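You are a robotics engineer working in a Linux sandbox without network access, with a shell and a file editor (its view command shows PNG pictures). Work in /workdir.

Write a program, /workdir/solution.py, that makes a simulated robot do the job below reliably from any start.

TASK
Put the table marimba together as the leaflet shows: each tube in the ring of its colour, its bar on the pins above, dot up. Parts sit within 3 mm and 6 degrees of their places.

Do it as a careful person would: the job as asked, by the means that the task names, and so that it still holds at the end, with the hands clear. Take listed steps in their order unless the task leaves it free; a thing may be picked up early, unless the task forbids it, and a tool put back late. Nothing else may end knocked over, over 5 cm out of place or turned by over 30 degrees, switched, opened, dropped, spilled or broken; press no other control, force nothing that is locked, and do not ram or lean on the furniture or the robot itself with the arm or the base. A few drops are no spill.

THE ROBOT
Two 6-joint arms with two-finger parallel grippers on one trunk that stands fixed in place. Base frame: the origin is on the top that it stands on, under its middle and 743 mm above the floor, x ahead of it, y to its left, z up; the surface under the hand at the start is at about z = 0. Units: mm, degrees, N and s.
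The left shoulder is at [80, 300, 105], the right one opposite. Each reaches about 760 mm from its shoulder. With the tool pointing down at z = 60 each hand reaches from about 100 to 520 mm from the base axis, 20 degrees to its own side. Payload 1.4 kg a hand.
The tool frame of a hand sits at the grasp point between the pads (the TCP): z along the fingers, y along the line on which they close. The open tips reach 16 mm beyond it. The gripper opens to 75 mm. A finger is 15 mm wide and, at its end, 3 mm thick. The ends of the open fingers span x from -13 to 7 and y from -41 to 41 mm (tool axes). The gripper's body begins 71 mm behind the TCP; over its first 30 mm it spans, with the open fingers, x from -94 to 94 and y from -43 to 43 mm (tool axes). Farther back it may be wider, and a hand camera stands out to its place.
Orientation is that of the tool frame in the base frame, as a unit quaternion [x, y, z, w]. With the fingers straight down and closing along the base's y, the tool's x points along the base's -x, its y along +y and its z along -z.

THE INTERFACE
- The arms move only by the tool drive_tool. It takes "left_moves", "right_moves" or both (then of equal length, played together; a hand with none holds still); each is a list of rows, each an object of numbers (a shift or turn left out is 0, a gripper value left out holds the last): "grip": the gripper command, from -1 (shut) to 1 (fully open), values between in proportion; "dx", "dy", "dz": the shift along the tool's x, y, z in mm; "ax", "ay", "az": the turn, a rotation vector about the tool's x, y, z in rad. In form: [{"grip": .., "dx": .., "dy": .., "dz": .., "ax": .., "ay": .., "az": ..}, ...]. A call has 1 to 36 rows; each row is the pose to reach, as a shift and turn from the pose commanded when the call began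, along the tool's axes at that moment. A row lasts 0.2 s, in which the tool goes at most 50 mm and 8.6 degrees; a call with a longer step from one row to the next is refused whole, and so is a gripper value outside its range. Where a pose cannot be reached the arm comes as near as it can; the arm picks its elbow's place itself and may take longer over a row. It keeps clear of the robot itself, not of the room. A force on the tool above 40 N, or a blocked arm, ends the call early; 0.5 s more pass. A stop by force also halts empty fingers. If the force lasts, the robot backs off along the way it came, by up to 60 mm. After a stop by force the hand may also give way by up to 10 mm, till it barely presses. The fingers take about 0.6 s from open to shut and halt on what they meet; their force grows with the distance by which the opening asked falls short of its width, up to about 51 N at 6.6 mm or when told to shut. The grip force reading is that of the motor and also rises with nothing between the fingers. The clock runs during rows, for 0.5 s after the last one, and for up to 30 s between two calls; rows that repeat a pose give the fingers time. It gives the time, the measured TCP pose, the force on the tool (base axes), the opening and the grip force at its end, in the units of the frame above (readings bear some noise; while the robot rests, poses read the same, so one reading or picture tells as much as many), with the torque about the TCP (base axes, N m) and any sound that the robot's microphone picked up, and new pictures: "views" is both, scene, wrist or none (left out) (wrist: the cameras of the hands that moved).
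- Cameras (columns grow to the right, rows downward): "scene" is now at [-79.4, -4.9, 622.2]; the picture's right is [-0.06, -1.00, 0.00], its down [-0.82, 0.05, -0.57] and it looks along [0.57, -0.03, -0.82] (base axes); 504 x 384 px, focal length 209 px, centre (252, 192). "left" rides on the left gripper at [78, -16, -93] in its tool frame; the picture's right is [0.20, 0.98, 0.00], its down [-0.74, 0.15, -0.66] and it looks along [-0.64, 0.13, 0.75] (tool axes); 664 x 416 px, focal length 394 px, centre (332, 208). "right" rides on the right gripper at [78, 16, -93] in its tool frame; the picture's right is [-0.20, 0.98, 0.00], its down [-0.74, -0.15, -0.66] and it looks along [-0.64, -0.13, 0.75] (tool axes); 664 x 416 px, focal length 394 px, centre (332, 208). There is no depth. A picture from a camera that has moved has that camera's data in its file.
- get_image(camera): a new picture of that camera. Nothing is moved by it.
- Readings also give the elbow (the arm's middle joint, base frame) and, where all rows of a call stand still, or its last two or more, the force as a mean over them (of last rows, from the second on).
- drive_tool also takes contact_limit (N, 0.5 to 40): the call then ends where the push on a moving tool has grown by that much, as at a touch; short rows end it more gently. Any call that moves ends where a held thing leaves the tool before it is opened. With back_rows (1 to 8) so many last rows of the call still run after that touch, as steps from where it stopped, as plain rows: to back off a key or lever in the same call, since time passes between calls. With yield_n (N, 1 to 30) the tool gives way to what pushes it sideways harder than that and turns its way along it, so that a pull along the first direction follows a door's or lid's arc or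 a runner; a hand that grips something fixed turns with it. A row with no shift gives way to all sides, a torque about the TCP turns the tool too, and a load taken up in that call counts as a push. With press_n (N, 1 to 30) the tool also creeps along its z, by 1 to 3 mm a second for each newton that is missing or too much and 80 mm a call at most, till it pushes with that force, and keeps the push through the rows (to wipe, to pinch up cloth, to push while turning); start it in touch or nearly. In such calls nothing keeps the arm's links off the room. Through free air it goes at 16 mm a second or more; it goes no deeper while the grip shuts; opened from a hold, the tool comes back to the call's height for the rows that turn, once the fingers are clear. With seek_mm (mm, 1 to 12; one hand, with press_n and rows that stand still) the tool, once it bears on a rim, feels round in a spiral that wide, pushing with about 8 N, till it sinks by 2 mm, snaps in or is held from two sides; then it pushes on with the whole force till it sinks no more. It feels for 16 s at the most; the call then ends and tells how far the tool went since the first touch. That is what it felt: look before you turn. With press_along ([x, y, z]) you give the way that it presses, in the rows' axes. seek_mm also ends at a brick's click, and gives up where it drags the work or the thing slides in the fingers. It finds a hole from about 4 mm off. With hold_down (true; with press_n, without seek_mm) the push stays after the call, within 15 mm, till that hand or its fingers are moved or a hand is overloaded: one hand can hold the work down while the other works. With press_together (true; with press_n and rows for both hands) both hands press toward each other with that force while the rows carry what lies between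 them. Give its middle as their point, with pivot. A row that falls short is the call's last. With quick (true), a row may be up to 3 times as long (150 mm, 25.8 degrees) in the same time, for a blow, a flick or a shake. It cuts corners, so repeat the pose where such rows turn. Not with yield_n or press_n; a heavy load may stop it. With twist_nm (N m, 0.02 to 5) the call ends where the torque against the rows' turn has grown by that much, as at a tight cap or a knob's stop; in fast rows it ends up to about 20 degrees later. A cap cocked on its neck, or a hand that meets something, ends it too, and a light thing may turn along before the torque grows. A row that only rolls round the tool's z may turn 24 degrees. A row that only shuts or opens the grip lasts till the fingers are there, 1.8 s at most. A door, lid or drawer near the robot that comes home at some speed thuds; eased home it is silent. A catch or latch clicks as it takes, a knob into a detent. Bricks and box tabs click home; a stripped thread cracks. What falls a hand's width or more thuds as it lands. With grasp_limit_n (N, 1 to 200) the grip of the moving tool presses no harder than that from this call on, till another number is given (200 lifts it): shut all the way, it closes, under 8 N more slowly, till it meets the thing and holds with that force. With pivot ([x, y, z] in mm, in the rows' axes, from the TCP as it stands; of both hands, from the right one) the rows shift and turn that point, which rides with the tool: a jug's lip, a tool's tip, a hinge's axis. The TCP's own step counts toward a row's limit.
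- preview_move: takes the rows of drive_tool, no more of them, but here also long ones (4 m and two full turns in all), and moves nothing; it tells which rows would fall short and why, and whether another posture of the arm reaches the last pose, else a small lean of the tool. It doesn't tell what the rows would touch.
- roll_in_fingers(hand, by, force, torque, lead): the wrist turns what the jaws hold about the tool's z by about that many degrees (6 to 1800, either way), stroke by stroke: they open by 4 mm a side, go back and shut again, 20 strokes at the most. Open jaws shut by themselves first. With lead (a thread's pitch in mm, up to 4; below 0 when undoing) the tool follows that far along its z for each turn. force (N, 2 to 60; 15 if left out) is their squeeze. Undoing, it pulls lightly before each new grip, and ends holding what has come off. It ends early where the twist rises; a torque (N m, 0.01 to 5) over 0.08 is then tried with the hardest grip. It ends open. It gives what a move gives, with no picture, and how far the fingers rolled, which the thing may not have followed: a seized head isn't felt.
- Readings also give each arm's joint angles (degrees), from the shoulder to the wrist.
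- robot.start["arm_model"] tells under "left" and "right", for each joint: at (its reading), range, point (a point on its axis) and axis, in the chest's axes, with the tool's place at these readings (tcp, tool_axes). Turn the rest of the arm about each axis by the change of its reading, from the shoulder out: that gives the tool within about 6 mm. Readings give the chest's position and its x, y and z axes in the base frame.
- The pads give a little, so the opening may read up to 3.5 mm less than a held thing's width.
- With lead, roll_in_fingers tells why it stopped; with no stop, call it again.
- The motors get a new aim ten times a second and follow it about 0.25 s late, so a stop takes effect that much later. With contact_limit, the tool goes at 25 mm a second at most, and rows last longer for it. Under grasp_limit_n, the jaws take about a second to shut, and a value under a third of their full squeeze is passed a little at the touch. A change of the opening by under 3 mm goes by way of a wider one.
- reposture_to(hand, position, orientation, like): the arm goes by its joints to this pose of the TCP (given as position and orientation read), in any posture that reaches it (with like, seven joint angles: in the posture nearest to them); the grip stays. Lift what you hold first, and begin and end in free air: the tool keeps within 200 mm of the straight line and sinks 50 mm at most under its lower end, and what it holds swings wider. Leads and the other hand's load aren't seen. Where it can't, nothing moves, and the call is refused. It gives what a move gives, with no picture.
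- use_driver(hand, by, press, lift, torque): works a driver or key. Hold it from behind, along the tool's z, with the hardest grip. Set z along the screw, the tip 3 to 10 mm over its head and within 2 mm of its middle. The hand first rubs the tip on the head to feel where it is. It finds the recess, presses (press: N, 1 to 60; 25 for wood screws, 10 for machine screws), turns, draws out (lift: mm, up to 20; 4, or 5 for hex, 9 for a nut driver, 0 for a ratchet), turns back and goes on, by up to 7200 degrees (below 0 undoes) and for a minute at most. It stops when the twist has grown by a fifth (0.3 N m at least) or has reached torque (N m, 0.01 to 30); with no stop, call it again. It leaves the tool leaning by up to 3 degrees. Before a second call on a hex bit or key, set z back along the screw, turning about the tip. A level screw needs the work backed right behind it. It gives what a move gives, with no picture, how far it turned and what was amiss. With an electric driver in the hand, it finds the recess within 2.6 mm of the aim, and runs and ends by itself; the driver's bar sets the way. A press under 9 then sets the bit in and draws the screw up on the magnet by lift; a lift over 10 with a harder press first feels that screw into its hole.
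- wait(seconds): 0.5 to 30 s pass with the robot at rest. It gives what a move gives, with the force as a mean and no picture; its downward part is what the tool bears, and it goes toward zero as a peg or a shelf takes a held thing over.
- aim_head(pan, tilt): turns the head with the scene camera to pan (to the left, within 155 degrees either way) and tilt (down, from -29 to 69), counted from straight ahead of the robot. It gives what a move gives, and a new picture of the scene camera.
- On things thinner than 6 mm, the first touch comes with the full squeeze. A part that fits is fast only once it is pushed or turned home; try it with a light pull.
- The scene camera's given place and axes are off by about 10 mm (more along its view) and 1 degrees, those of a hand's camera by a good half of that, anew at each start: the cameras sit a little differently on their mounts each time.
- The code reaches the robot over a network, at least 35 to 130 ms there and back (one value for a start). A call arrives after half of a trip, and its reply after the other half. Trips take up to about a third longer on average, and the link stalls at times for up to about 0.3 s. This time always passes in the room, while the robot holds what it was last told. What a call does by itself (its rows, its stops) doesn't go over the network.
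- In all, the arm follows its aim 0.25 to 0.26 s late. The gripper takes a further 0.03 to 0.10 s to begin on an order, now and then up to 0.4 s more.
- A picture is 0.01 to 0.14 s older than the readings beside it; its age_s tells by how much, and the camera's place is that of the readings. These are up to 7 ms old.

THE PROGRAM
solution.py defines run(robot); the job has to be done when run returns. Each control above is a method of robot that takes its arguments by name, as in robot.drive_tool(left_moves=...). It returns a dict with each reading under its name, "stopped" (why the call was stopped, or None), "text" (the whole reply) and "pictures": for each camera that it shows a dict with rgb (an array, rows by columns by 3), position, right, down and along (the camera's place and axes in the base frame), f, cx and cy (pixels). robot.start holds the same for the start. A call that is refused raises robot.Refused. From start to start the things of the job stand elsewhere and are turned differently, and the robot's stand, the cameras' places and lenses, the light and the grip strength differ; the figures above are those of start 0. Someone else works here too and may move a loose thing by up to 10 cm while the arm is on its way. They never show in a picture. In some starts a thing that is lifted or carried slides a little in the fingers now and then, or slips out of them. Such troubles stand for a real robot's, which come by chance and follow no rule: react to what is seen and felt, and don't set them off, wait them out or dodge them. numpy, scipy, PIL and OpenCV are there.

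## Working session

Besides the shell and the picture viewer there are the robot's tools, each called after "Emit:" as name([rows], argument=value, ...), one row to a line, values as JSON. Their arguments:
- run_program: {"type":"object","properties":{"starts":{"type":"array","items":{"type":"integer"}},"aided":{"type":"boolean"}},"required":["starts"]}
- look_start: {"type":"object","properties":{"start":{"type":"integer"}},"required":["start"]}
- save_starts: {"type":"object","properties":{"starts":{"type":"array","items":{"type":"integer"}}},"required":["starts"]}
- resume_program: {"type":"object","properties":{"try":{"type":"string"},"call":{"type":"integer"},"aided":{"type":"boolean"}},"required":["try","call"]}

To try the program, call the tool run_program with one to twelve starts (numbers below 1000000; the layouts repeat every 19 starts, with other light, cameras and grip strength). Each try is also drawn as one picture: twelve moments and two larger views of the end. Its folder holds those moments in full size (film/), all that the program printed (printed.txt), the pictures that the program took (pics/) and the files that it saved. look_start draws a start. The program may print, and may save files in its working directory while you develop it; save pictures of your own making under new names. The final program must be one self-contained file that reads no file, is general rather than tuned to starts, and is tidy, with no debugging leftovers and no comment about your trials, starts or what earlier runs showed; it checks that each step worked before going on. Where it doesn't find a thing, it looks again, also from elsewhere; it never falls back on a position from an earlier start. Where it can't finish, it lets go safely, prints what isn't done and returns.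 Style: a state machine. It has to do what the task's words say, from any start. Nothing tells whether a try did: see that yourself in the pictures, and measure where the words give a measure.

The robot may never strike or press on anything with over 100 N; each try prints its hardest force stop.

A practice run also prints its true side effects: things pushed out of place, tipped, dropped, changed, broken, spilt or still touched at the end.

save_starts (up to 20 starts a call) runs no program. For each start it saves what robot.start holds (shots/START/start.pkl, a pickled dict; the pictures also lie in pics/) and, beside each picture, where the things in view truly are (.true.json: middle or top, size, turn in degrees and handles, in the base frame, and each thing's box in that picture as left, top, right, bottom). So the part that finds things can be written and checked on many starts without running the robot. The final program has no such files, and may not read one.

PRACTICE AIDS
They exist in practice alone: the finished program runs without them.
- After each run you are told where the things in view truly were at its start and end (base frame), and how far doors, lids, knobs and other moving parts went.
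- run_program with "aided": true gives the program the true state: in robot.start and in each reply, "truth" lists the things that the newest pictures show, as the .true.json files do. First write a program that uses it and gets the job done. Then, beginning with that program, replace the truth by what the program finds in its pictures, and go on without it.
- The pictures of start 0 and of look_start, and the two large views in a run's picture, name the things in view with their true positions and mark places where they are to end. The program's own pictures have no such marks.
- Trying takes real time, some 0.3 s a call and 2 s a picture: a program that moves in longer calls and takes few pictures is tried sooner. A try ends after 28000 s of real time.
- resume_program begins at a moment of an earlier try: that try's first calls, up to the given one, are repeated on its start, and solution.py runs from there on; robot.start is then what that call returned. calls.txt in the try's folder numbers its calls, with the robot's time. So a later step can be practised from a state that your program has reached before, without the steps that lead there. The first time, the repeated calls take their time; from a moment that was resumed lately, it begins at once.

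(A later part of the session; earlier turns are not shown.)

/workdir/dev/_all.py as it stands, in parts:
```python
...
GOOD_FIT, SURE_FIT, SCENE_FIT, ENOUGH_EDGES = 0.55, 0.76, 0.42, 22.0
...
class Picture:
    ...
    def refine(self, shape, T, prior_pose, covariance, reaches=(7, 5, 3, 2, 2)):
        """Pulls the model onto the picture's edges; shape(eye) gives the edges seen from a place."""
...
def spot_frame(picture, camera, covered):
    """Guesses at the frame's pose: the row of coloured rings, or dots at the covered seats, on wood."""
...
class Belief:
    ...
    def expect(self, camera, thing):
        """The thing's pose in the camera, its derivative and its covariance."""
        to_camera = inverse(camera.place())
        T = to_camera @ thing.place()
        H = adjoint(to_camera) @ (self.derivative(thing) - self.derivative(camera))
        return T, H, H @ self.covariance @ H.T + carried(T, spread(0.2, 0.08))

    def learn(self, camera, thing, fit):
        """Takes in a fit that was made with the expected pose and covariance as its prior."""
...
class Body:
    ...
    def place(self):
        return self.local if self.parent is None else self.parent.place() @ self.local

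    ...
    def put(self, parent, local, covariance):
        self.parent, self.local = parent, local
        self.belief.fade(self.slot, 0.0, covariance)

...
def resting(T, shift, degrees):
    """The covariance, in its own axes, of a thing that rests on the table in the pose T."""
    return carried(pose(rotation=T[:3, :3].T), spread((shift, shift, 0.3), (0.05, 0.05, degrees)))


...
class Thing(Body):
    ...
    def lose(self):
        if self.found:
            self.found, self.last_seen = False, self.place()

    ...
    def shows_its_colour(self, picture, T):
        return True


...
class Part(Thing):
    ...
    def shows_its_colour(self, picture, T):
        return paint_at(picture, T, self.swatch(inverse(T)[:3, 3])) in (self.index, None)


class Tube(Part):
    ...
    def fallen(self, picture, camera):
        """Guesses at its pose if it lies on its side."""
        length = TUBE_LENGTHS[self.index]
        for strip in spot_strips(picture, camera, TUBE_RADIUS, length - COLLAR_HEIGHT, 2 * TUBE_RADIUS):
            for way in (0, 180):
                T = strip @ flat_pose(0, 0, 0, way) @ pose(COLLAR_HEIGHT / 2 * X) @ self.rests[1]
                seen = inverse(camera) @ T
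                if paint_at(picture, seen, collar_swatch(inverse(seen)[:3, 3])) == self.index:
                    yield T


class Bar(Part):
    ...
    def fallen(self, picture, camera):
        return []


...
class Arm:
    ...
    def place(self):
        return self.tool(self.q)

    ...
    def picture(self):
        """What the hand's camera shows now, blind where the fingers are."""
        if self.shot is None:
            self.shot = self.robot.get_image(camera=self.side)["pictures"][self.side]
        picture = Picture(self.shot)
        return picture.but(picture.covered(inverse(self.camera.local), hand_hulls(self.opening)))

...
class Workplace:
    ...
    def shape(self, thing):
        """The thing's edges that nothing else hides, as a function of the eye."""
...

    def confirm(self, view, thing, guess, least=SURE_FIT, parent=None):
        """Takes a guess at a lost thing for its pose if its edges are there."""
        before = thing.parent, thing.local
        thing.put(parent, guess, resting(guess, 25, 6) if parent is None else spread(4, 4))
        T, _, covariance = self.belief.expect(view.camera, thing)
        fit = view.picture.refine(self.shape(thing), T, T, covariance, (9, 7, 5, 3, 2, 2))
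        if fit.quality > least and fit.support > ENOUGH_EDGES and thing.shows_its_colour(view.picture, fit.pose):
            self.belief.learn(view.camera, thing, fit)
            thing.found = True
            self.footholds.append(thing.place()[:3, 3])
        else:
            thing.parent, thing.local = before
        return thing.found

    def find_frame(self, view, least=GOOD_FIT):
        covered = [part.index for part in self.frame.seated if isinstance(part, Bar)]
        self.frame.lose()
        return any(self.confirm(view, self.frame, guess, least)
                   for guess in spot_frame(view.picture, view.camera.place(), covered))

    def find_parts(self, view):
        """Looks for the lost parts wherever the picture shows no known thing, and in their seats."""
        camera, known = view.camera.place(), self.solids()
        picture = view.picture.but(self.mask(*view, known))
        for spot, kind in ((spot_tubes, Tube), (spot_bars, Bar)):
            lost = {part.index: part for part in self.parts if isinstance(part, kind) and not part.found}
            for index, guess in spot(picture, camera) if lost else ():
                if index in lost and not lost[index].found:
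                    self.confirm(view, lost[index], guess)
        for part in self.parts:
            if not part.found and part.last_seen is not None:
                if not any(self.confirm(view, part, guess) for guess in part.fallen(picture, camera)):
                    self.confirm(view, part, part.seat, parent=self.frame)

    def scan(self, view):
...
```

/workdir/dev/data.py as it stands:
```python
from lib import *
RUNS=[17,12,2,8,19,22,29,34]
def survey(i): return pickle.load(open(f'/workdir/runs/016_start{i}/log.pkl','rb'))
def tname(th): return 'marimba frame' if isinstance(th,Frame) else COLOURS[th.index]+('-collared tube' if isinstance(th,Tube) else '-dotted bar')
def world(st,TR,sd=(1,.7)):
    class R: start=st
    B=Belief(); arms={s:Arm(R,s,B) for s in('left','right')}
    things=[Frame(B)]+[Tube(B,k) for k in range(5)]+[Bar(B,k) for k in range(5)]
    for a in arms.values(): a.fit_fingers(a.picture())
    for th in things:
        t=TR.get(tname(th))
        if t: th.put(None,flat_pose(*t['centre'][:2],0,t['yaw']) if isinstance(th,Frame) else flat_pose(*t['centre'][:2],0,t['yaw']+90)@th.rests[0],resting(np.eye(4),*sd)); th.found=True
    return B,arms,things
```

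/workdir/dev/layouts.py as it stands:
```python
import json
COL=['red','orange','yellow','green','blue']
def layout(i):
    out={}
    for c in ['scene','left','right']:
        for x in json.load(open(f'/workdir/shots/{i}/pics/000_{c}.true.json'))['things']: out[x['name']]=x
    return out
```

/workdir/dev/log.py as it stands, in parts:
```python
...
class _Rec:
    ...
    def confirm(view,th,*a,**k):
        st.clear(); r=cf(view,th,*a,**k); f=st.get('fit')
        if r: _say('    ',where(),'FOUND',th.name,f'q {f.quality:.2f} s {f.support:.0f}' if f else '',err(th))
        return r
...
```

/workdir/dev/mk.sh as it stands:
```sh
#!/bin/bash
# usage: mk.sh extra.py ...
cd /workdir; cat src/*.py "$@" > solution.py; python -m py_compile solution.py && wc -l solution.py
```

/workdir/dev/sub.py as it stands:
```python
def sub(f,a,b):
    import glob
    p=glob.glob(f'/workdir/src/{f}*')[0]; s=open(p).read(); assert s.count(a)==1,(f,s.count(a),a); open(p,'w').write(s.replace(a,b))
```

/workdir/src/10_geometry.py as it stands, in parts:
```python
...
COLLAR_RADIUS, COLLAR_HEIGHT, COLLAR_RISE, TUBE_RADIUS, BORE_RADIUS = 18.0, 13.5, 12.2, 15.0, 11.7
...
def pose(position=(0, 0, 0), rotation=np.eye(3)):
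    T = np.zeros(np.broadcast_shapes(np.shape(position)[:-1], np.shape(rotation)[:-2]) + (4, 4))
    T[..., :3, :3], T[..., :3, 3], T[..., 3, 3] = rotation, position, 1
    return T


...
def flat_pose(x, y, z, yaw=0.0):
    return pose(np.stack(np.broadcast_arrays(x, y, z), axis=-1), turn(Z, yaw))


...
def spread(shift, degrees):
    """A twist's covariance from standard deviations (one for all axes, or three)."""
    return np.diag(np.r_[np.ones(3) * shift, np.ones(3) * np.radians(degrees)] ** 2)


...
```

```bash
cd /workdir; cat src/70_job.py; cat dev/log.py
```

```text
# ---------------------------------------------------------------- the job

class Job:
    """The state machine. Each state is a method that returns the next one."""

    FINGERTIPS = np.array([[0, 25, 15], [0, -25, 15]], float)
    NUDGES = np.array([(0, 0, 0), (0, 0, 0), (1, 0, 0), (-1, 0, 0), (0, 1, 0), (0, -1, 0),
                       (1, 1, 0), (-1, -1, 0), (1, -1, 0), (-1, 1, 0)]) * 2.0
    MOST_STEPS, MOST_TROUBLES = 250, 6

    def __init__(self, robot):
        self.robot, self.work = robot, Workplace(robot)
        self.planner = Planner(self.work)
        self.errand, self.drag, self.calibrated = NO_ERRAND, NO_DRAG, False

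    def run(self):
        state, troubles = self.wake, 0
        for _ in range(self.MOST_STEPS):
            try:
                state = state()
            except (Trouble, self.robot.Refused) as trouble:
                print(f"{state.__name__}: {trouble}")
                state, troubles = self.recover, troubles + 1
            if state is None:
                return
            if troubles > self.MOST_TROUBLES:
                break
        self.give_up()

    # ---- moves that the states share

    def travel(self, arm, posture, **options):
        """Takes the arm to a posture, once the other arm is out of the way."""
        self.park(self.work.other(arm))
        self.follow_path(arm, posture, **options)

    def follow_path(self, arm, posture, **options):
        path = None if np.isnan(posture).any() else find_path(arm, posture, self.work.obstacles(arm), self.planner.rng)
        if path is None:
            raise Trouble(f"the {arm.side} arm has no clear way")
        arm.drive(path, **options)
        self.check_load(arm)

    def park(self, *arms):
        for arm in arms:
            if not arm.parked():
                self.follow_path(arm, arm.PARKED)

    def check_load(self, arm):
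        if arm.load and not arm.holds():
            raise Trouble(f"the {arm.load.name} is not in the fingers")

    def look_from(self, arm, lookouts):
        """Goes to the first of the lookouts that has a clear way, and returns the view from there."""
        self.park(self.work.other(arm))
        for _, posture in lookouts[:4]:
            path = find_path(arm, posture, self.work.obstacles(arm), self.planner.rng)
            if path is not None:
                arm.drive(path, opening=None if arm.load else 75, look=True)
                self.check_load(arm)
                return self.work.hand_view(arm)
        raise Trouble(f"the {arm.side} arm has no place to look from")

    def look_at_frame(self, arm, around=None, **options):
        """Looks at the frame, above all at the seat of one part."""
        weights = 1 + 4 * (LANDMARKS[:, 0] == (np.nan if around is None else around.seat[0, 3]))
        points = apply(self.work.frame.place(), LANDMARKS)
        view = self.look_from(arm, self.planner.lookouts(arm, points, weights, **options))
        self.watch_load(arm, view)
        self.work.scan(view)
        return view

    def watch(self, arm, thing):
        """Fits a thing in the hand's picture, and fails if it is not there."""
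        if self.work.track(self.work.hand_view(arm), thing) is False:
            thing.lose()
            raise Trouble(f"the {thing.name} is not where it was")

    def watch_load(self, arm, view):
        if arm.load and not self.work.track_load(view, arm.load):
            raise Trouble(f"the {arm.load.name} has shifted in the fingers")

    def close_in(self, arm, thing, approach, stand_off, opening):
        """Brings the open fingers around a thing, aiming anew from each picture."""
        def goal(back):
            return thing.place() @ approach @ pose(-back * Z)

        self.travel(arm, arm.solve(goal(stand_off)), opening=opening, look=True)
        for back in (stand_off, 25):
            if back < stand_off:
                arm.settle(goal(back), self.FINGERTIPS, 2.0)
            before = goal(0)
            self.watch(arm, thing)
            if miss(before, goal(0), self.FINGERTIPS) > 25:
                raise Trouble(f"the {thing.name} has been moved")
        arm.line_to(goal(0), pace=0.6, touching=True)
        if miss(arm.place(), goal(0), self.FINGERTIPS) > 4:
            self.planner.snags.append(goal(0))
            raise Trouble(f"the fingers do not get around the {thing.name}")
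        arm.settle(goal(0), self.FINGERTIPS, 1.2, 2)

    def back_off(self, arm, distance=60.0, **options):
        """Draws the hand back along its fingers."""
        arm.line_to(arm.place() @ pose(-15 * Z), pace=0.6, touching=True)
        arm.drive([raised(arm, arm.place() @ pose((15 - distance) * Z), 0 * Z, 0)], **options)

    def let_go(self, arm, parent, place, covariance, opening):
        part, arm.load = arm.load, None
        part.put(parent, place, covariance)
        arm.set_opening(opening)
        self.back_off(arm, look=True)

    # ---- the states

    def wake(self):
        """Learns how the cameras sit on the hands, and folds the arms up out of the scene camera's view."""
        for arm in self.work.arms:
            if not arm.fit_fingers(arm.picture()):
                print(f"The {arm.side} camera does not show its fingers well.")
            folded = np.r_[arm.q[0], arm.PARKED[1:]]
            arm.drive([arm.q - [0, 30, 0, 0, 0, 0], folded, arm.PARKED])
        return self.survey

    def survey(self):
        """Finds the frame, the wall and the leaflet with the scene camera."""
        work = self.work
        self.park(*work.arms)
        work.scenes.clear()
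        for pan, tilt in ((0, 55), (25, 45), (-25, 45), (0, 68)):
            view = work.scene_view(pan, tilt)
            if not (work.frame.found and work.track(view, work.frame, SCENE_FIT)):
                work.find_frame(view, SCENE_FIT)
            work.map_table()
            work.fences = work.table.fences() or work.fences
            if work.frame.found and work.fences:
                return self.choose if self.calibrated else self.calibrate
        raise Trouble("the frame or the wall behind the table does not show")

    def calibrate(self):
        """Learns each arm's errors from views of the frame."""
        for arm in self.work.arms:
            for roll in ((-30, 30), (45, 110), (-110, -45)):
                self.look_at_frame(arm, roll=roll, height=190.0)
        self.calibrated = True
        return self.survey

    def search(self):
        """Looks for lost parts with the hands' cameras, first where the table's map shows wood or nothing."""
        work = self.work
        points = Table.GRID[1::3, 1::3].reshape(-1, 3) + 35 * Z
        unchecked = np.ones(len(points))
        for _ in range(14):
            weights = work.table.at(work.prospects(), points) * unchecked
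            best = np.argsort(-weights)[:400]
            options = {arm: self.planner.lookouts(arm, points[best], weights[best]) or [(0, None)] for arm in work.arms}
            arm = max(options, key=lambda arm: options[arm][0][0] * (1 if arm.parked() else 1.6))
            view = self.look_from(arm, options[arm])
            work.scan(view)
            work.add_to_map(view)
            if all(part.found for part in work.parts):
                return self.choose
            eye = arm.camera.place()
            seen = sharpness(eye, view.picture, points) * ~hidden(eye[:3, 3], points, work.frame.obstacles())
            unchecked *= 1 - 0.9 * np.clip(2 * seen, 0, 1)
        raise Trouble("not found: " + ", ".join(part.name for part in work.parts if not part.found))

    def choose(self):
        """Decides what comes next."""
        work, planner = self.work, self.planner
        fresh = work.scenes and all(arm.parked() for arm in work.arms)
        if not all(thing.found for thing in work.things):
            return self.search if fresh and work.frame.found else self.survey
        if not work.loose():
            return self.inspect
        part, frame = work.loose()[0], work.frame.place()
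        if part.parent is work.frame and part.in_seat():
            return self.verify
        out_of_reach = planner.reach_cost(frame) > 5
        self.errand = NO_ERRAND if out_of_reach else planner.direct(part)
        if self.errand.cost < 18:
            return self.fetch
        if not fresh:
            return self.survey
        if out_of_reach:
            self.drag = planner.drag()
            if np.isinf(self.drag.cost):
                raise Trouble("the frame can't be brought within reach")
            in_the_way = planner.in_the_way(self.drag.poses)
            if not in_the_way:
                return self.drag_frame
            self.errand = planner.relay(in_the_way[0], self.drag.poses[-1], planner.swept(self.drag.poses))
        else:
            self.errand = cheapest([self.errand, planner.relay(part, frame, [])])
            if np.isinf(self.errand.cost):
                self.errand = planner.make_room(part)
        if np.isinf(self.errand.cost):
            raise Trouble(f"no hand can take the {part.name} to its place")
        return self.fetch

    def drag_frame(self):
        """Pulls the frame nearer by an end board."""
        frame, (_, arm, grasp, poses) = self.work.frame, self.drag
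        self.look_at_frame(arm, then=arm.solve(poses[0] @ grasp @ pose(-35 * Z)))
        if miss(frame.place(), poses[0], FOOTPRINT) > 15:
            return self.choose
        self.close_in(arm, frame, grasp, 35, BOARD_OPENING)
        arm.set_opening(0)
        if abs(arm.opening + 2 - (END_OUT - END_IN)) > 4:
            raise Trouble("the fingers have missed the end board")
        hold = inverse(frame.place()) @ arm.place()
        arm.drive(arm.solve(poses[1:] @ hold), pace=0.3, touching=True)
        frame.put(None, flat_pose(*apply(arm.place() @ inverse(hold), 0 * Z)[:2], 0, yaw_of(poses[-1])), resting(poses[-1], 12, 5))
        arm.line_to(arm.place(), touching=True)
        arm.set_opening(BOARD_OPENING)
        self.back_off(arm, 45)
        self.look_at_frame(arm, then=arm.q)
        return self.choose

    def fetch(self):
        """Takes the errand's part."""
        work, (_, part, arm, grasp, approach, spot) = self.work, self.errand
        before = [thing.place() for thing in work.things]
        points = part.place()[:3, 3] + np.r_[[0 * Z], circle(0 * Z, 70, ANY, 8).points]
        then = arm.solve(part.place() @ approach @ pose(-STAND_OFF * Z))
        work.scan(self.look_from(arm, self.planner.lookouts(arm, points, np.r_[8, np.ones(8)], then)))
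        if any(not thing.found or np.linalg.norm(thing.place()[:3, 3] - T[:3, 3]) > 20 for thing, T in zip(work.things, before)):
            return self.choose
        self.close_in(arm, part, approach, STAND_OFF, part.opening(approach))
        arm.set_opening(0)
        if abs(arm.opening + 1.5 - part.width) > 4:
            self.planner.snags.append(arm.place())
            arm.set_opening(part.opening(approach))
            raise Trouble(f"the fingers have missed the {part.name}")
        part.put(arm, inverse(grasp), carried(grasp, spread((2, 0.7, 2), (1.0, 0.7, 1.0))))
        arm.load = part
        arm.line_to(pose(30 * Z) @ arm.place(), pace=0.6)
        self.check_load(arm)
        work.scenes.clear()
        return self.seat if spot is None else self.set_down

    def set_down(self):
        """Puts the held part on the table."""
        work, arm = self.work, self.errand.arm
        part = arm.load
        work.track_load(work.hand_view(arm), part)
        place = self.planner.setting_down(arm, self.errand.spot)
        self.travel(arm, arm.solve(pose(30 * Z) @ place @ inverse(part.local)), look=True)
        work.track_load(work.hand_view(arm), part)
        keys = apply(part.local, part.keys)
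        arm.settle(pose(6 * Z) @ place @ inverse(part.local), keys, 1.5)
        arm.line_to(pose(-1.5 * Z) @ place @ inverse(part.local), pace=0.3, touching=True)
        self.let_go(arm, None, place, resting(place, 3, 2), PICK_OPENING)
        self.watch(arm, part)
        return self.choose

    def seat(self):
        """Puts the held part into its seat: lines it up just above, feels it in, and lets it down."""
        work, frame, arm = self.work, self.work.frame, self.errand.arm
        part = arm.load

        def goal(height, nudge=0.0):
            return pose(height * Z + nudge) @ frame.place() @ part.seat @ spin @ inverse(part.local)

        spin = self.planner.seating(arm, part, inverse(part.local)[None], frame.place())[1][0]
        self.look_at_frame(arm, then=arm.solve(goal(part.entry + HOVER)), height=115.0)
        (cost,), (spin,) = self.planner.seating(arm, part, inverse(part.local)[None], frame.place())
        if np.isinf(cost):
            return self.set_down
        keys = apply(part.local, part.keys)
        rise = PIN_Z + 18 - apply(goal(part.entry + HOVER), keys)[:, 2].min()
        self.travel(arm, raised(arm, goal(part.entry + HOVER), keys.mean(axis=0), rise), look=True)
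        for nudge in self.NUDGES:
            for n in range(4):
                view = work.hand_view(arm)
                self.watch_load(arm, view)
                self.watch(arm, frame)
                keys = apply(part.local, part.keys)
                off = miss(arm.place(), goal(part.entry + HOVER, nudge), keys)
                arm.settle(goal(part.entry + HOVER, nudge), keys, 0.6, 5)
                if off < 3:
                    break
            arm.line_to(goal(part.entry - 9, nudge), pace=0.3, touching=True)
            if (apply(arm.place(), keys) - apply(goal(part.entry - 9), keys))[:, 2].max() < 4.5:
                break
            arm.line_to(goal(part.entry + HOVER), pace=0.5)
        else:
            raise Trouble(f"the {part.name} does not go in")
        release = part.release(inverse(part.local))
        arm.line_to(goal(release - 1, nudge), pace=0.5, touching=True)
        self.check_load(arm)
        if (apply(arm.place(), keys) - apply(goal(release), keys))[:, 2].max() > 8:
            raise Trouble(f"the {part.name} is stuck")
        self.let_go(arm, frame, part.seat @ spin, spread(1.5, 1.5), RELEASE_OPENING)
        return self.verify

    def verify(self):
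        """Checks that the part sits in its seat, with a second look if the first does not show that."""
        work, part = self.work, self.work.loose()[0]
        arm = min(work.arms, key=lambda arm: np.linalg.norm(arm.place()[:3, 3] - part.place()[:3, 3]))
        view = work.hand_view(arm)
        if not (work.track(view, work.frame) and work.track(view, part) and part.in_seat()):
            view = self.look_at_frame(arm, around=part)
            if not (part.found and work.track(view, part)):
                part.lose()
            if not (part.found and part.parent is work.frame and part.in_seat()):
                raise Trouble(f"the {part.name} does not sit right")
        work.frame.seated.append(part)
        print(f"The {part.name} is in place.")
        return self.choose

    def inspect(self):
        """Takes a last look at the bars and clears the hands away."""
        work = self.work
        view = self.look_at_frame(self.errand.arm)
        for part in work.parts[5:]:
            work.frame.seated.remove(part)
            part.doubt(spread(1, 1))
            if work.track(view, part) is False or not part.in_seat():
                raise Trouble(f"the {part.name} does not seem to sit right")
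            work.frame.seated.append(part)
        self.park(*work.arms)
        print("The marimba is put together.")

    def recover(self):
        """Gets the hands free and away, so that the job can go on from a new survey."""
        work = self.work
        for arm in work.arms:
            if arm.holds():
                self.errand = self.errand._replace(spot=None)
                bottom = apply(arm.load.place(), arm.load.keys)[:, 2].min()
                if clearance(arm.load.place()[None, :3, 3], work.frame.obstacles(), 130.0)[0] < 125 and bottom < PIN_Z:
                    arm.drive([raised(arm, arm.place(), 0 * Z, min(PIN_Z + 15 - bottom, 140))], pace=0.5)
                return self.set_down
            if arm.load:
                arm.load.lose()
                arm.load = None
            if arm.opening < BOARD_OPENING - 3:
                arm.set_opening(BOARD_OPENING)
            if min(room_for(arm, arm.q, work.obstacles(arm), arm.opening)) < 20:
                self.back_off(arm, 45)
        return self.survey

    def give_up(self):
        """Puts down what is held, clears the hands away and tells what is left."""
        for _ in range(3):
            try:
                if self.recover() == self.set_down:
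                    self.set_down()
                self.park(*self.work.arms)
                break
            except (Trouble, self.robot.Refused) as trouble:
                print(f"giving up: {trouble}")
        print("Not in place:", ", ".join(part.name for part in self.work.loose()))


def run(robot):
    Job(robot).run()


import pickle as _pk, time as _tm, traceback as _tb
class _Rec:
    def __init__(s, robot):
        s.r=robot; s.start=robot.start; s.Refused=robot.Refused; s.log=[]; s.truth={t['name']:t for t in robot.start.get('truth',[])}; s.t=0; s.fresh=set()
    def __getattr__(s,name):
        def call(**kw):
            try: r=getattr(s.r,name)(**kw)
            except s.r.Refused as e:
                s.log.append((name,kw,str(e))); raise
            s.log.append((name,kw,{**r,'pictures':{c:{k:v for k,v in p.items() if k!='rgb'} for c,p in r['pictures'].items()}}))
            if r['pictures']:
                s.truth.update({t['name']:t for t in r.get('truth',[])}); s.fresh={t['name'] for t in r.get('truth',[])}
            s.t=r.get('time',s.t); s.last=r
            return r
        return call
def _tname(th): return 'marimba frame' if isinstance(th,Frame) else COLOURS[th.index]+('-collared tube' if isinstance(th,Tube) else '-dotted bar')
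_LINES=[]
_print=print
def _say(*a): _LINES.append(' '.join(map(str,a)))
def _instrument(job,rec):
    def where(): return f'[{len(rec.log)} {rec.t:.0f}s]'
    def wrapstate(name):
        f=getattr(Job,name)
        def g():
            t=_tm.process_time(); _say(where(),name, *(describe() if name in('fetch',) else ()))
            try: return f(job)
            finally:
                if _tm.process_time()-t>15: _say(f'      cpu {_tm.process_time()-t:.0f}')
        g.__name__=name; setattr(job,name,g)
    def describe():
        e=job.errand; return (e.part.name,e.arm.side,f'cost {e.cost:.1f} pitch {angle_between(e.grasp[:3,2],-Z):.0f}', 'seat' if e.spot is None else f'spot {e.spot[:2,3].round()}')
    for n in 'wake survey calibrate search choose drag_frame fetch set_down seat verify inspect recover rescue right_up'.split():
        if hasattr(Job,n): wrapstate(n)
    w=job.work; tr=w.track; cf=w.confirm
    def err(th):
        t=rec.truth.get(_tname(th))
        if not t: return ''
        c=apply(th.place(),(0,0,81 if th is w.frame else -(TUBE_LENGTHS[th.index] if isinstance(th,Tube) else 15)/2)); d=c-t['centre']
        y='' if isinstance(th,Tube) else f" yaw {wrap(yaw_of(th.place())-t['yaw']-(0 if th is w.frame else 90),180):.1f}"
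        return f"err {d.round(1)}{y}"
    learn=w.belief.learn; st={}
    def l2(cam,th,fit): st['fit']=fit; return learn(cam,th,fit)
    w.belief.learn=l2
    def track(view,th,*a,**k):
        st.clear(); r=tr(view,th,*a,**k); f=st.get('fit')
        if r is not None or th is w.frame: _say('    ',where(),'track',th.name,r,f'q {f.quality:.2f} s {f.support:.0f}' if f else '',err(th))
        return r
    def confirm(view,th,*a,**k):
        st.clear(); r=cf(view,th,*a,**k); f=st.get('fit')
        if r: _say('    ',where(),'FOUND',th.name,f'q {f.quality:.2f} s {f.support:.0f}' if f else '',err(th))
        return r
    w.track=track; w.confirm=confirm
    g=globals()
    def p(*a): _say('!!',where(),*a); _print(where(),*a)
    g['print']=p
def run(robot):
    rec=_Rec(robot); job=Job(rec); _instrument(job,rec)
    try: job.run()
    except Exception:
        _say(_tb.format_exc()); _print(_tb.format_exc()[-900:])
    finally:
        open('trace.txt','w').write('\n'.join(_LINES)+'\n'); _pk.dump((robot.start,rec.log),open('log.pkl','wb'))
```

```bash
cd /workdir; cat dev/d3.py dev/lib.py dev/sub.py dev/rp.py dev/calls.py dev/pl1.py
```

```text
from lib import *
D=pickle.load(open('lying.pkl','rb')); B=Belief(); ims=[]; n=ok=0; t=time.time()
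for o in D:
    p=Picture(o['shot']); p.blind=o['blind']; cam=o['cam']; c=np.array(o['truth'][o['name']]['centre']); Q=apply(inverse(cam),c)
    vis=sharpness(cam,p,c[None])[0]; part=Tube(B,COLOURS.index(o['name'].split('-')[0]))
    known=[Solid(*s) for s in o['known']]; pm=p.but(p.covered(inverse(cam),[corners(s) for s in known],0)); res=[]
    for g in part.fallen(pm,cam):
        T=inverse(cam)@g; f=p.refine(part.edges,T,T,carried(T,resting(g,25,6)+spread(1,.3)),(9,7,5,3,2,2)); mid=apply(cam@f.pose,(0,0,-TUBE_LENGTHS[part.index]/2))
        res.append(f'q{f.quality:.2f} s{f.support:.0f} d{np.linalg.norm(mid-c):.0f} g{np.linalg.norm(apply(g,(0,0,-TUBE_LENGTHS[part.index]/2))-mid):.0f}')
        u=p.project(apply(f.pose,(0,0,-35))).astype(int)*2; im=np.pad(draw(p,part.edges(inverse(f.pose)[:3,3]),f.pose),((200,200),(200,200),(0,0))); vis>.2 and ims.append(label(im[u[1]+40:u[1]+360,u[0]+40:u[0]+360].copy(),res[-1]))
    if vis>0.1: print(o['n'],f'vis{vis:.2f}',res)
print((time.time()-t)/len(D)); sheet(ims[:20],5)
import glob,pickle,json,sys,time,os
_src=''.join(open(f).read() for f in sorted(glob.glob('/workdir/src/*.py')))
exec(compile(_src,'/workdir/dev/_all.py','exec'),globals()); open('/workdir/dev/_all.py','w').write(_src)
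np.set_printoptions(linewidth=200,suppress=True,precision=2)
def draw(pic,model,T,im=None,s=2,col=(255,255,255)):
    if im is None: im=cv2.resize(pic.rgb[:,:,::-1],None,fx=s,fy=s,interpolation=cv2.INTER_CUBIC)
    Q=apply(T,model.points); uv=pic.project(Q)
    for u in uv[pic.open_at(uv)&(Q[:,2]>20)]: cv2.circle(im,tuple((((u+.5)*s-.5)*16).astype(int).tolist()),12,col,-1,16,4)
    return im
def sheet(ims,cols,name='a'):
    ims=list(ims); H=max(i.shape[0] for i in ims);W=max(i.shape[1] for i in ims)
    ims=[cv2.copyMakeBorder(i,0,H-i.shape[0],0,W-i.shape[1],0) for i in ims]
    while len(ims)%cols: ims.append(ims[0]*0)
    cv2.imwrite(f'/workdir/view/{name}.png',np.vstack([np.hstack(ims[j:j+cols]) for j in range(0,len(ims),cols)]))
def label(im,t): cv2.putText(im,str(t),(3,14),0,0.5,(0,255,255),1,16); return im
def start(i): return pickle.load(open(f'/workdir/shots/{i}/start.pkl','rb'))
def sub(f,a,b):
    import glob
    p=glob.glob(f'/workdir/src/{f}*')[0]; s=open(p).read(); assert s.count(a)==1,(f,s.count(a),a); open(p,'w').write(s.replace(a,b))
from lib import *
from PIL import Image
class Done(BaseException): pass
class Replay:
    """Plays back a logged run; stops with Done when the calls differ or n is reached."""
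    class Refused(Exception): pass
    def __init__(s,run,upto=10**9):
        s.dir=glob.glob(f'/workdir/runs/{run}*')[0]; s.start,s.log=pickle.load(open(s.dir+'/log.pkl','rb')); s.n=0; s.upto=upto
        s.truth={t['name']:t for t in s.start.get('truth',[])}
        s.files=sorted(glob.glob(s.dir+'/pics/*.png')); s.files=[f for f in s.files if not os.path.basename(f).startswith('000')]; s.k=0
    def __getattr__(s,name):
        def call(**kw):
            if s.n>=min(s.upto,len(s.log)): raise Done('end')
            n,k,r=s.log[s.n]
            if n!=name: raise Done(f'differs at {s.n}: {n} vs {name}')
            s.n+=1
            if isinstance(r,str): raise s.Refused(r)
            r=dict(r); r['pictures']={c:{**p,'rgb':s.rgb(s.n,c)} for c,p in r['pictures'].items()}
            s.truth.update({t['name']:t for t in r.get('truth',[])}); s.last=r
            return r
        return call
    def rgb(s,n,c):
        i=sum(len(r['pictures']) for _,_,r in s.log[:n-1] if not isinstance(r,str))
        return np.array(Image.open(sorted(s.files,key=lambda f:int(os.path.basename(f).split('_')[0]))[i]).convert('RGB'))
def replay(run,upto,hook=None):
    """The job as it stood when it was about to make call upto+1."""
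    R=Replay(run,upto); job=Job(R)
    if hook: hook(job,R)
    try: job.run()
    except Done as e: print('replay:',e,R.n)
    return job,R
def overlay(w,view,things,s=2):
    im=None
    for th in things:
        T=w.belief.expect(view.camera,th)[0]; im=draw(view.picture,w.shape(th)(inverse(T)[:3,3]),T,im,s)
    return im
from rp import *
R=Replay(sys.argv[1]); a,b=int(sys.argv[2]),int(sys.argv[3])
for i in range(a,b+1):
    n,kw,r=R.log[i-1]
    if isinstance(r,str) or "time" not in r: print(i,n,r if isinstance(r,str) else ""); continue
    s='left' if 'left_moves' in kw or kw.get('camera')=='left' else 'right'
    print(i,n,s,len(kw.get(s+'_moves',[])),f"t{r['time']:.1f}",np.array(r[s+'_position']),'F',np.array(r[s+'_contact_force']),'w',r[s+'_gripper_width'],'g',r[s+'_gripper_force'],r['stopped'] or '',[l for l in r['text'].split('\n') if 'sound' in l.lower() or 'thud' in l.lower()] or '')
from lib import *
from layouts import layout
import data
EXTRA={}
def full_layout(i):
    L={}
    for k in range(i%19,59,19): L.update(layout(k))
    for k in data.RUNS:
        if k%19==i%19: L.update(data.survey(k)[1][-1]['truth'])
    return L
def truth_work(i):
    w=Workplace(type('R',(),dict(start=start(i)))); L=full_layout(i)
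    for a in w.arms: a.q=a.PARKED.copy()
    for th in w.things:
        t=L.get(data.tname(th))
        if t: th.local=flat_pose(*t['centre'][:2],0,t['yaw']) if th is w.frame else flat_pose(*t['centre'][:2],0,t['yaw']+90)@th.rests[0]; th.found=True; w.footholds.append(th.local[:3,3])
    tin=L.get('beeswax tin lid') or dict(centre=[660,-40],yaw=-90); Wl=flat_pose(*tin['centre'][:2],0,tin['yaw']+90); t=L.get('leaflet')
    P=flat_pose(*t['centre'][:2],0,t['yaw']+90) if t else Wl@pose((-30,590,0))
    w.fences=moved(Wl@pose((160,0,0)),[box((-10,-3000,0),(500,3000,1500))])+moved(P@pose((-96,0,0))@turned(Y,20),[box((-8,-230,-10),(130,230,300))])
    tb=w.table; tb.seen[:]=True; G=apply(inverse(Wl),tb.GRID); tb.bare[:]=(G[...,0]<160)&(G[...,0]>-740)&(G[...,1]>-420)&(G[...,1]<880)&(np.hypot(G[...,0],G[...,1])>45)&~((abs(G[...,0]+20)<115)&(abs(G[...,1]+205)<40))
    return w
if __name__=='__main__':
  for i in map(int,sys.argv[1:]):
    w=truth_work(i); P=Planner(w); t=time.time(); F=w.frame.place(); rc=P.reach_cost(F); out=[f'{i}: reach {rc:.1f}']
    missing=[p for p in w.parts if not p.found]
    for p in missing: p.local=pose((2000,2000,0))
    if rc>5:
        d=P.drag(); out.append(f'DRAG {d.cost:.1f}')
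        if np.isfinite(d.cost):
            out.append(f'{d.arm.side} n{len(d.poses)-1} yaw{wrap(yaw_of(d.poses[-1])-yaw_of(F)):.0f} r{P.reach_cost(d.poses[-1]):.1f} ({time.time()-t:.0f}s)')
            for p in P.in_the_way(d.poses):
                e=P.relay(p,d.poses[-1],P.swept(d.poses)); out.append(f'[{p.name} {e.cost:.0f}]')
                if np.isfinite(e.cost): p.local=e.spot
            w.frame.local=F=d.poses[-1]
    for p in w.parts:
        if p in missing: out.append('?')
        else:
            e=P.direct(p); s=''
            if e.cost>18:
                e2=P.relay(p,F,[]); s=f'{e.cost:.0f}~{e2.cost:.0f}>'
                if e2.cost<e.cost: p.local=e2.spot; e=P.direct(p)
            out.append(s+(f'{e.arm.side[0].upper()}{e.cost:.0f}/p{angle_between(e.grasp[:3,2],-Z):.0f}' if np.isfinite(e.cost) else 'FAIL'))
        p.put(w.frame,p.seat,spread(1,1)); p.found=True; w.frame.seated.append(p)
    print(*out,f'{time.time()-t:.0f}s',flush=True)
```

```bash
cd /workdir/dev; cat > /tmp/e.py <<'EOF'
from sub import sub
sub('60','''    def confirm(self, view, thing, guess, least=SURE_FIT, parent=None):
        """Takes a guess at a lost thing for its pose if its edges are there."""
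        before = thing.parent, thing.local
        thing.put(parent, guess, resting(guess, 25, 6) if parent is None else spread(4, 4))
        T, _, covariance = self.belief.expect(view.camera, thing)
        fit = view.picture.refine(self.shape(thing), T, T, covariance, (9, 7, 5, 3, 2, 2))
        if fit.quality > least and fit.support > ENOUGH_EDGES and thing.shows_its_colour(view.picture, fit.pose):
            self.belief.learn(view.camera, thing, fit)
            thing.found = True
            self.footholds.append(thing.place()[:3, 3])
        else:
            thing.parent, thing.local = before
        return thing.found

    def find_frame(self, view, least=GOOD_FIT):
        covered = [part.index for part in self.frame.seated if isinstance(part, Bar)]
        self.frame.lose()
        return any(self.confirm(view, self.frame, guess, least)
                   for guess in spot_frame(view.picture, view.camera.place(), covered))
''','''    def confirm(self, view, thing, guesses, least=SURE_FIT, parent=None):
        """Takes the best of the guesses at a lost thing for its pose, if its edges are there."""
        def assume(guess):
            thing.put(parent, guess, resting(guess, 25, 6) if parent is None else spread(4, 4))

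        before, fits = (thing.parent, thing.local), []
        for guess in guesses:
            assume(guess)
            T, _, covariance = self.belief.expect(view.camera, thing)
            fit = view.picture.refine(self.shape(thing), T, T, covariance, (9, 7, 5, 3, 2, 2))
            if fit.quality > least and fit.support > ENOUGH_EDGES and thing.shows_its_colour(view.picture, fit.pose):
                fits.append((fit, guess))
        thing.parent, thing.local = before
        if fits:
            fit, guess = max(fits, key=lambda pair: pair[0].quality ** 3 * pair[0].support)
            assume(guess)
            self.belief.learn(view.camera, thing, fit)
            thing.found = True
            self.footholds.append(thing.place()[:3, 3])
        return thing.found

    def find_frame(self, view, least=GOOD_FIT):
        covered = [part.index for part in self.frame.seated if isinstance(part, Bar)]
        self.frame.lose()
        return self.confirm(view, self.frame, spot_frame(view.picture, view.camera.place(), covered), least)
''')
sub('60','''            lost = {part.index: part for part in self.parts if isinstance(part, kind) and not part.found}
            for index, guess in spot(picture, camera) if lost else ():
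                if index in lost and not lost[index].found:
                    self.confirm(view, lost[index], guess)
        for part in self.parts:
            if not part.found and part.last_seen is not None:
                if not any(self.confirm(view, part, guess) for guess in part.fallen(picture, camera)):
                    self.confirm(view, part, part.seat, parent=self.frame)
''','''            lost = [part for part in self.parts if isinstance(part, kind) and not part.found]
            spotted = list(spot(picture, camera)) if lost else []
            for part in lost:
                self.confirm(view, part, [guess for index, guess in spotted if index == part.index])
        for part in self.parts:
            if not part.found and part.last_seen is not None:
                if not self.confirm(view, part, part.fallen(picture, camera)):
                    self.confirm(view, part, [part.seat], parent=self.frame)
''')
sub('47','''            for way in (0, 180):
                T = strip @ flat_pose(0, 0, 0, way) @ pose(COLLAR_HEIGHT / 2 * X) @ self.rests[1]
''','''            for way, shift in itertools.product((0, 180), (-9, 0, 9)):
                T = strip @ flat_pose(0, 0, 0, way) @ pose((COLLAR_HEIGHT / 2 + shift) * X) @ self.rests[1]
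''')
EOF
python /tmp/e.py; python d3.py; cd ..; dev/mk.sh dev/log.py
```

```text
134 vis0.85 ['q0.97 s46 d4 g4']
161 vis0.13 ['q0.99 s25 d3 g8', 'q0.30 s11 d11 g10']
163 vis0.12 ['q0.95 s13 d3 g7']
183 vis0.38 []
201 vis0.73 []
210 vis0.30 ['q0.96 s31 d3 g2']
227 vis0.14 ['q0.34 s12 d10 g3']
142 vis0.23 ['q0.57 s14 d16 g3', 'q0.50 s11 d313 g7']
144 vis0.50 ['q0.58 s14 d15 g2']
148 vis0.24 ['q0.48 s16 d7 g8', 'q0.71 s15 d7 g7']
149 vis0.14 ['q0.90 s17 d5 g13']
153 vis0.85 ['q0.75 s38 d15 g2', 'q0.95 s54 d5 g1']
164 vis0.71 ['q0.60 s20 d17 g3', 'q0.97 s33 d5 g3']
185 vis0.82 ['q0.82 s33 d5 g3']
186 vis0.32 ['q0.31 s14 d15 g4', 'q0.87 s22 d7 g4']
208 vis0.48 ['q0.60 s17 d15 g2']
213 vis0.22 ['q0.35 s12 d22 g4']
226 vis0.37 ['q0.60 s13 d14 g2']
235 vis0.16 ['q0.52 s11 d17 g5']
237 vis0.15 ['q0.52 s9 d16 g4']
248 vis0.49 ['q0.64 s17 d15 g2']
0.2544343876682855
2154 solution.pyTraceback (most recent call last):
  File "/tmp/e.py", line 1, in <module>
    from sub import sub
ModuleNotFoundError: No module named 'sub'
```

```bash
cd /workdir/dev; PYTHONPATH=. python /tmp/e.py; python d3.py; cd ..; dev/mk.sh dev/log.py
```

```text
134 vis0.85 ['q0.54 s26 d16 g1', 'q0.97 s46 d4 g4', 'q0.97 s46 d4 g5']
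161 vis0.13 ['q0.61 s16 d15 g4', 'q0.99 s25 d3 g8', 'q0.99 s25 d3 g1', 'q0.26 s9 d23 g8', 'q0.30 s11 d11 g10', 'q0.39 s14 d2 g10']
163 vis0.12 ['q0.95 s13 d3 g15', 'q0.95 s13 d3 g7']
183 vis0.38 []
201 vis0.73 ['q0.20 s12 d30 g3']
210 vis0.30 ['q0.59 s21 d14 g3', 'q0.96 s31 d3 g2', 'q0.71 s20 d9 g3']
227 vis0.14 ['q0.28 s12 d16 g6', 'q0.34 s12 d10 g3', 'q0.43 s13 d3 g2']
142 vis0.23 ['q0.91 s23 d5 g3', 'q0.57 s14 d16 g3', 'q0.58 s15 d16 g6', 'q0.52 s11 d313 g5', 'q0.50 s11 d313 g7']
144 vis0.50 ['q0.91 s23 d5 g7', 'q0.58 s14 d15 g2', 'q0.59 s14 d15 g11']
148 vis0.24 ['q0.48 s16 d7 g8', 'q0.35 s12 d8 g9', 'q0.71 s15 d7 g2', 'q0.71 s15 d7 g7', 'q0.52 s11 d16 g3']
149 vis0.14 ['q0.90 s17 d5 g4', 'q0.90 s17 d5 g13', 'q0.56 s11 d15 g8']
153 vis0.85 ['q0.75 s38 d15 g2', 'q0.48 s22 d22 g1', 'q0.59 s32 d13 g5', 'q0.95 s54 d5 g1', 'q0.52 s29 d15 g3']
164 vis0.71 ['q0.60 s20 d17 g3', 'q0.48 s16 d23 g4', 'q0.40 s21 d19 g7', 'q0.97 s33 d5 g3', 'q0.97 s33 d5 g6', 'q0.48 s7 d221 g2']
185 vis0.82 ['q0.36 s24 d17 g5', 'q0.83 s33 d5 g7', 'q0.82 s33 d5 g3', 'q0.53 s20 d14 g2']
186 vis0.32 ['q0.31 s14 d15 g4', 'q0.35 s16 d23 g5', 'q0.87 s22 d7 g4', 'q0.84 s21 d7 g5']
208 vis0.48 ['q0.91 s27 d5 g3', 'q0.60 s17 d15 g2', 'q0.61 s17 d15 g7']
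213 vis0.22 ['q0.35 s12 d22 g4', 'q0.36 s12 d23 g5']
226 vis0.37 ['q0.91 s20 d5 g3', 'q0.60 s13 d14 g2', 'q0.60 s13 d14 g7']
235 vis0.16 ['q0.81 s18 d5 g8', 'q0.52 s11 d17 g5', 'q0.49 s10 d17 g12']
237 vis0.15 ['q0.59 s10 d3 g9', 'q0.52 s9 d16 g4', 'q0.52 s9 d16 g12']
248 vis0.49 ['q0.90 s26 d5 g3', 'q0.64 s17 d15 g2', 'q0.63 s17 d15 g7']
0.32735812118630003
2160 solution.py
```

```bash
cd /workdir/dev; OMP_NUM_THREADS=1 OPENBLAS_NUM_THREADS=1 nohup python pl1.py $(seq 0 18) > /tmp/pl1.txt 2>&1 &
echo started
```

```text
started
```

Emit:
run_program(starts=[9,2,3], aided=true)

```text
start 9: the program ran to its end; ended at 400 s after 95 calls; force stops 0; side effects: mb tube red is still touched; picture: runs/020_start9/film.png
truly, at the start (base frame, mm): marimba frame middle [251.0, 77.0, 81.0], turned 175.0 degrees; red-dotted bar middle [377.0, -227.0, 8.0], turned 79.0 degrees; orange-collared tube middle [143.0, -86.0, 47.0], turned -134.0 degrees; orange-dotted bar middle [242.0, 222.0, 8.0], turned -97.0 degrees; yellow-collared tube middle [121.0, 524.0, 40.0], turned -112.0 degrees; yellow-dotted bar middle [342.0, -351.0, 8.0], turned -107.0 degrees; green-dotted bar middle [190.0, -367.0, 8.0], turned -3.0 degrees; blue-collared tube middle [379.0, -473.0, 31.0], turned -62.0 degrees; blue-dotted bar middle [269.0, 335.0, 8.0], turned 61.0 degrees; leaflet middle [602.0, 420.0, 133.0], turned -99.0 degrees; beeswax tin lid middle [610.0, -190.0, 27.0], turned -90.0 degrees; beeswax tin middle [610.0, -190.0, 15.0], turned -90.0 degrees; marimba mallet middle [590.0, -370.0, 11.0], turned -86.0 degrees; marimba mallet middle [590.0, -420.0, 11.0], turned -95.0 degrees
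truly, at the end (base frame, mm): marimba frame middle [251.0, 77.0, 81.0], turned 175.0 degrees; red-collared tube middle [166.0, -111.0, 41.0], turned -44.0 degrees; red-dotted bar middle [377.0, -227.0, 8.0], turned 79.0 degrees; orange-collared tube middle [138.0, -81.0, 47.0], turned -134.0 degrees; yellow-collared tube middle [121.0, 524.0, 40.0], turned -112.0 degrees; yellow-dotted bar middle [342.0, -351.0, 8.0], turned -107.0 degrees; green-collared tube middle [256.0, 438.0, 35.0], turned -49.0 degrees; green-dotted bar middle [190.0, -367.0, 8.0], turned -3.0 degrees; blue-collared tube middle [379.0, -473.0, 31.0], turned -62.0 degrees; blue-dotted bar middle [269.0, 335.0, 8.0], turned 61.0 degrees
[38 192s] set_down: the left arm was stopped: stopped in row 33 (left hand): the held thing left the tool; the commanded pose is now the measured one
[54 245s] fetch: the fingers do not get around the red tube
[61 281s] fetch: the frame is not where it was
[80 356s] fetch: the fingers do not get around the red tube
[81 358s] recover: a pose is out of reach
[95 400s] set_down: there is no place to put the red tube down
[95 400s] set_down: there is no place to put the red tube down
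[95 400s] giving up: there is no place to put the red tube down
[95 400s] giving up: there is no place to put the red tube down
[95 400s] giving up: there is no place to put the red tube down
[95 400s] Not in place: red tube, orange tube, yellow tube, green tube, blue tube, red bar, orange bar, yellow bar, green bar, blue bar

start 2: the program ran to its end; ended at 749 s after 314 calls; force stops 0; side effects: none; picture: runs/020_start2/film.png
truly, at the start (base frame, mm): marimba frame middle [336.0, -14.0, 81.0], turned -89.0 degrees; red-collared tube middle [205.0, 0.0, 53.0], turned -118.0 degrees; red-dotted bar middle [117.0, -102.0, 8.0], turned -20.0 degrees; orange-collared tube middle [252.0, -574.0, 47.0], turned -155.0 degrees; orange-dotted bar middle [393.0, 202.0, 8.0], turned 94.0 degrees; yellow-collared tube middle [367.0, 266.0, 40.0], turned 55.0 degrees; yellow-dotted bar middle [344.0, -408.0, 8.0], turned 14.0 degrees; green-collared tube middle [196.0, 261.0, 35.0], turned 130.0 degrees; green-dotted bar middle [482.0, -271.0, 8.0], turned -131.0 degrees; blue-dotted bar middle [323.0, 469.0, 8.0], turned 50.0 degrees; leaflet middle [632.0, 389.0, 133.0], turned -90.0 degrees; beeswax tin lid middle [660.0, -240.0, 27.0], turned -90.0 degrees; beeswax tin middle [660.0, -240.0, 15.0], turned -90.0 degrees; marimba mallet middle [640.0, -420.0, 11.0], turned -86.0 degrees; marimba mallet middle [640.0, -470.0, 11.0], turned -95.0 degrees
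truly, at the end (base frame, mm): marimba frame middle [336.0, -14.0, 81.0], turned -89.0 degrees; red-dotted bar middle [333.0, 98.0, 149.0], turned 91.0 degrees; orange-dotted bar middle [334.0, 42.0, 149.0], turned 92.0 degrees; yellow-dotted bar middle [336.0, -13.0, 149.0], turned 91.0 degrees; green-dotted bar middle [337.0, -70.0, 149.0], turned -89.0 degrees; blue-dotted bar middle [337.0, -126.0, 149.0], turned -89.0 degrees; leaflet middle [632.0, 389.0, 133.0], turned -90.0 degrees
[46 154s] The red tube is in place.
[73 209s] The orange tube is in place.
[101 267s] The yellow tube is in place.
[127 318s] The green tube is in place.
[150 367s] The blue tube is in place.
[175 423s] The red bar is in place.
[202 478s] The orange bar is in place.
[224 526s] The yellow bar is in place.
[246 576s] The green bar is in place.
[287 677s] The blue bar is in place.
[288 682s] inspect: the green bar does not seem to sit right
[312 736s] The green bar is in place.
[314 749s] The marimba is put together.

start 3: the program ran to its end; ended at 870 s after 170 calls; force stops 0; side effects: none; picture: runs/020_start3/film.png
truly, at the start (base frame, mm): marimba frame middle [289.0, 115.0, 81.0], turned 89.0 degrees; red-collared tube middle [58.0, 574.0, 53.0], turned 97.0 degrees; red-dotted bar middle [415.0, -96.0, 8.0], turned 91.0 degrees; orange-collared tube middle [467.0, -1.0, 47.0], turned -105.0 degrees; orange-dotted bar middle [226.0, 362.0, 8.0], turned 73.0 degrees; yellow-collared tube middle [393.0, 337.0, 40.0], turned 75.0 degrees; yellow-dotted bar middle [79.0, -142.0, 8.0], turned 53.0 degrees; green-collared tube middle [210.0, 525.0, 35.0], turned 150.0 degrees; green-dotted bar middle [347.0, -293.0, 8.0], turned 103.0 degrees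; blue-collared tube middle [274.0, -145.0, 31.0], turned -158.0 degrees; blue-dotted bar middle [320.0, 525.0, 8.0], turned -24.0 degrees; leaflet middle [676.0, 394.0, 133.0], turned -91.0 degrees; marimba mallet middle [640.0, -270.0, 11.0], turned -95.0 degrees; marimba mallet middle [640.0, -220.0, 11.0], turned -86.0 degrees; beeswax tin lid middle [660.0, -40.0, 27.0], turned -90.0 degrees; beeswax tin middle [660.0, -40.0, 15.0], turned -90.0 degrees
truly, at the end (base frame, mm): marimba frame middle [289.0, 115.0, 81.0], turned 89.0 degrees; red-collared tube middle [547.0, 358.0, 37.0], turned -69.0 degrees; red-dotted bar middle [415.0, -96.0, 8.0], turned 91.0 degrees; orange-collared tube middle [467.0, -1.0, 47.0], turned -105.0 degrees; orange-dotted bar middle [226.0, 362.0, 8.0], turned 73.0 degrees; yellow-collared tube middle [115.0, 84.0, 40.0], turned -122.0 degrees; yellow-dotted bar middle [79.0, -142.0, 8.0], turned 53.0 degrees; green-collared tube middle [210.0, 525.0, 35.0], turned 150.0 degrees; green-dotted bar middle [347.0, -293.0, 8.0], turned 103.0 degrees; blue-collared tube middle [274.0, -145.0, 31.0], turned -158.0 degrees; blue-dotted bar middle [320.0, 525.0, 8.0], turned -24.0 degrees
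[34 172s] seat: the left arm was stopped: stopped in row 19 (left hand): the held thing left the tool; the commanded pose is now the measured one
[69 290s] set_down: the left arm was stopped: stopped in row 10 (left hand): the held thing left the tool; the commanded pose is now the measured one
[90 404s] search: not found: red tube
[111 532s] search: not found: red tube
[130 631s] search: not found: red tube
[150 755s] search: not found: red tube
[169 863s] search: not found: red tube
[170 870s] Not in place: red tube, orange tube, yellow tube, green tube, blue tube, red bar, orange bar, yellow bar, green bar, blue bar
```

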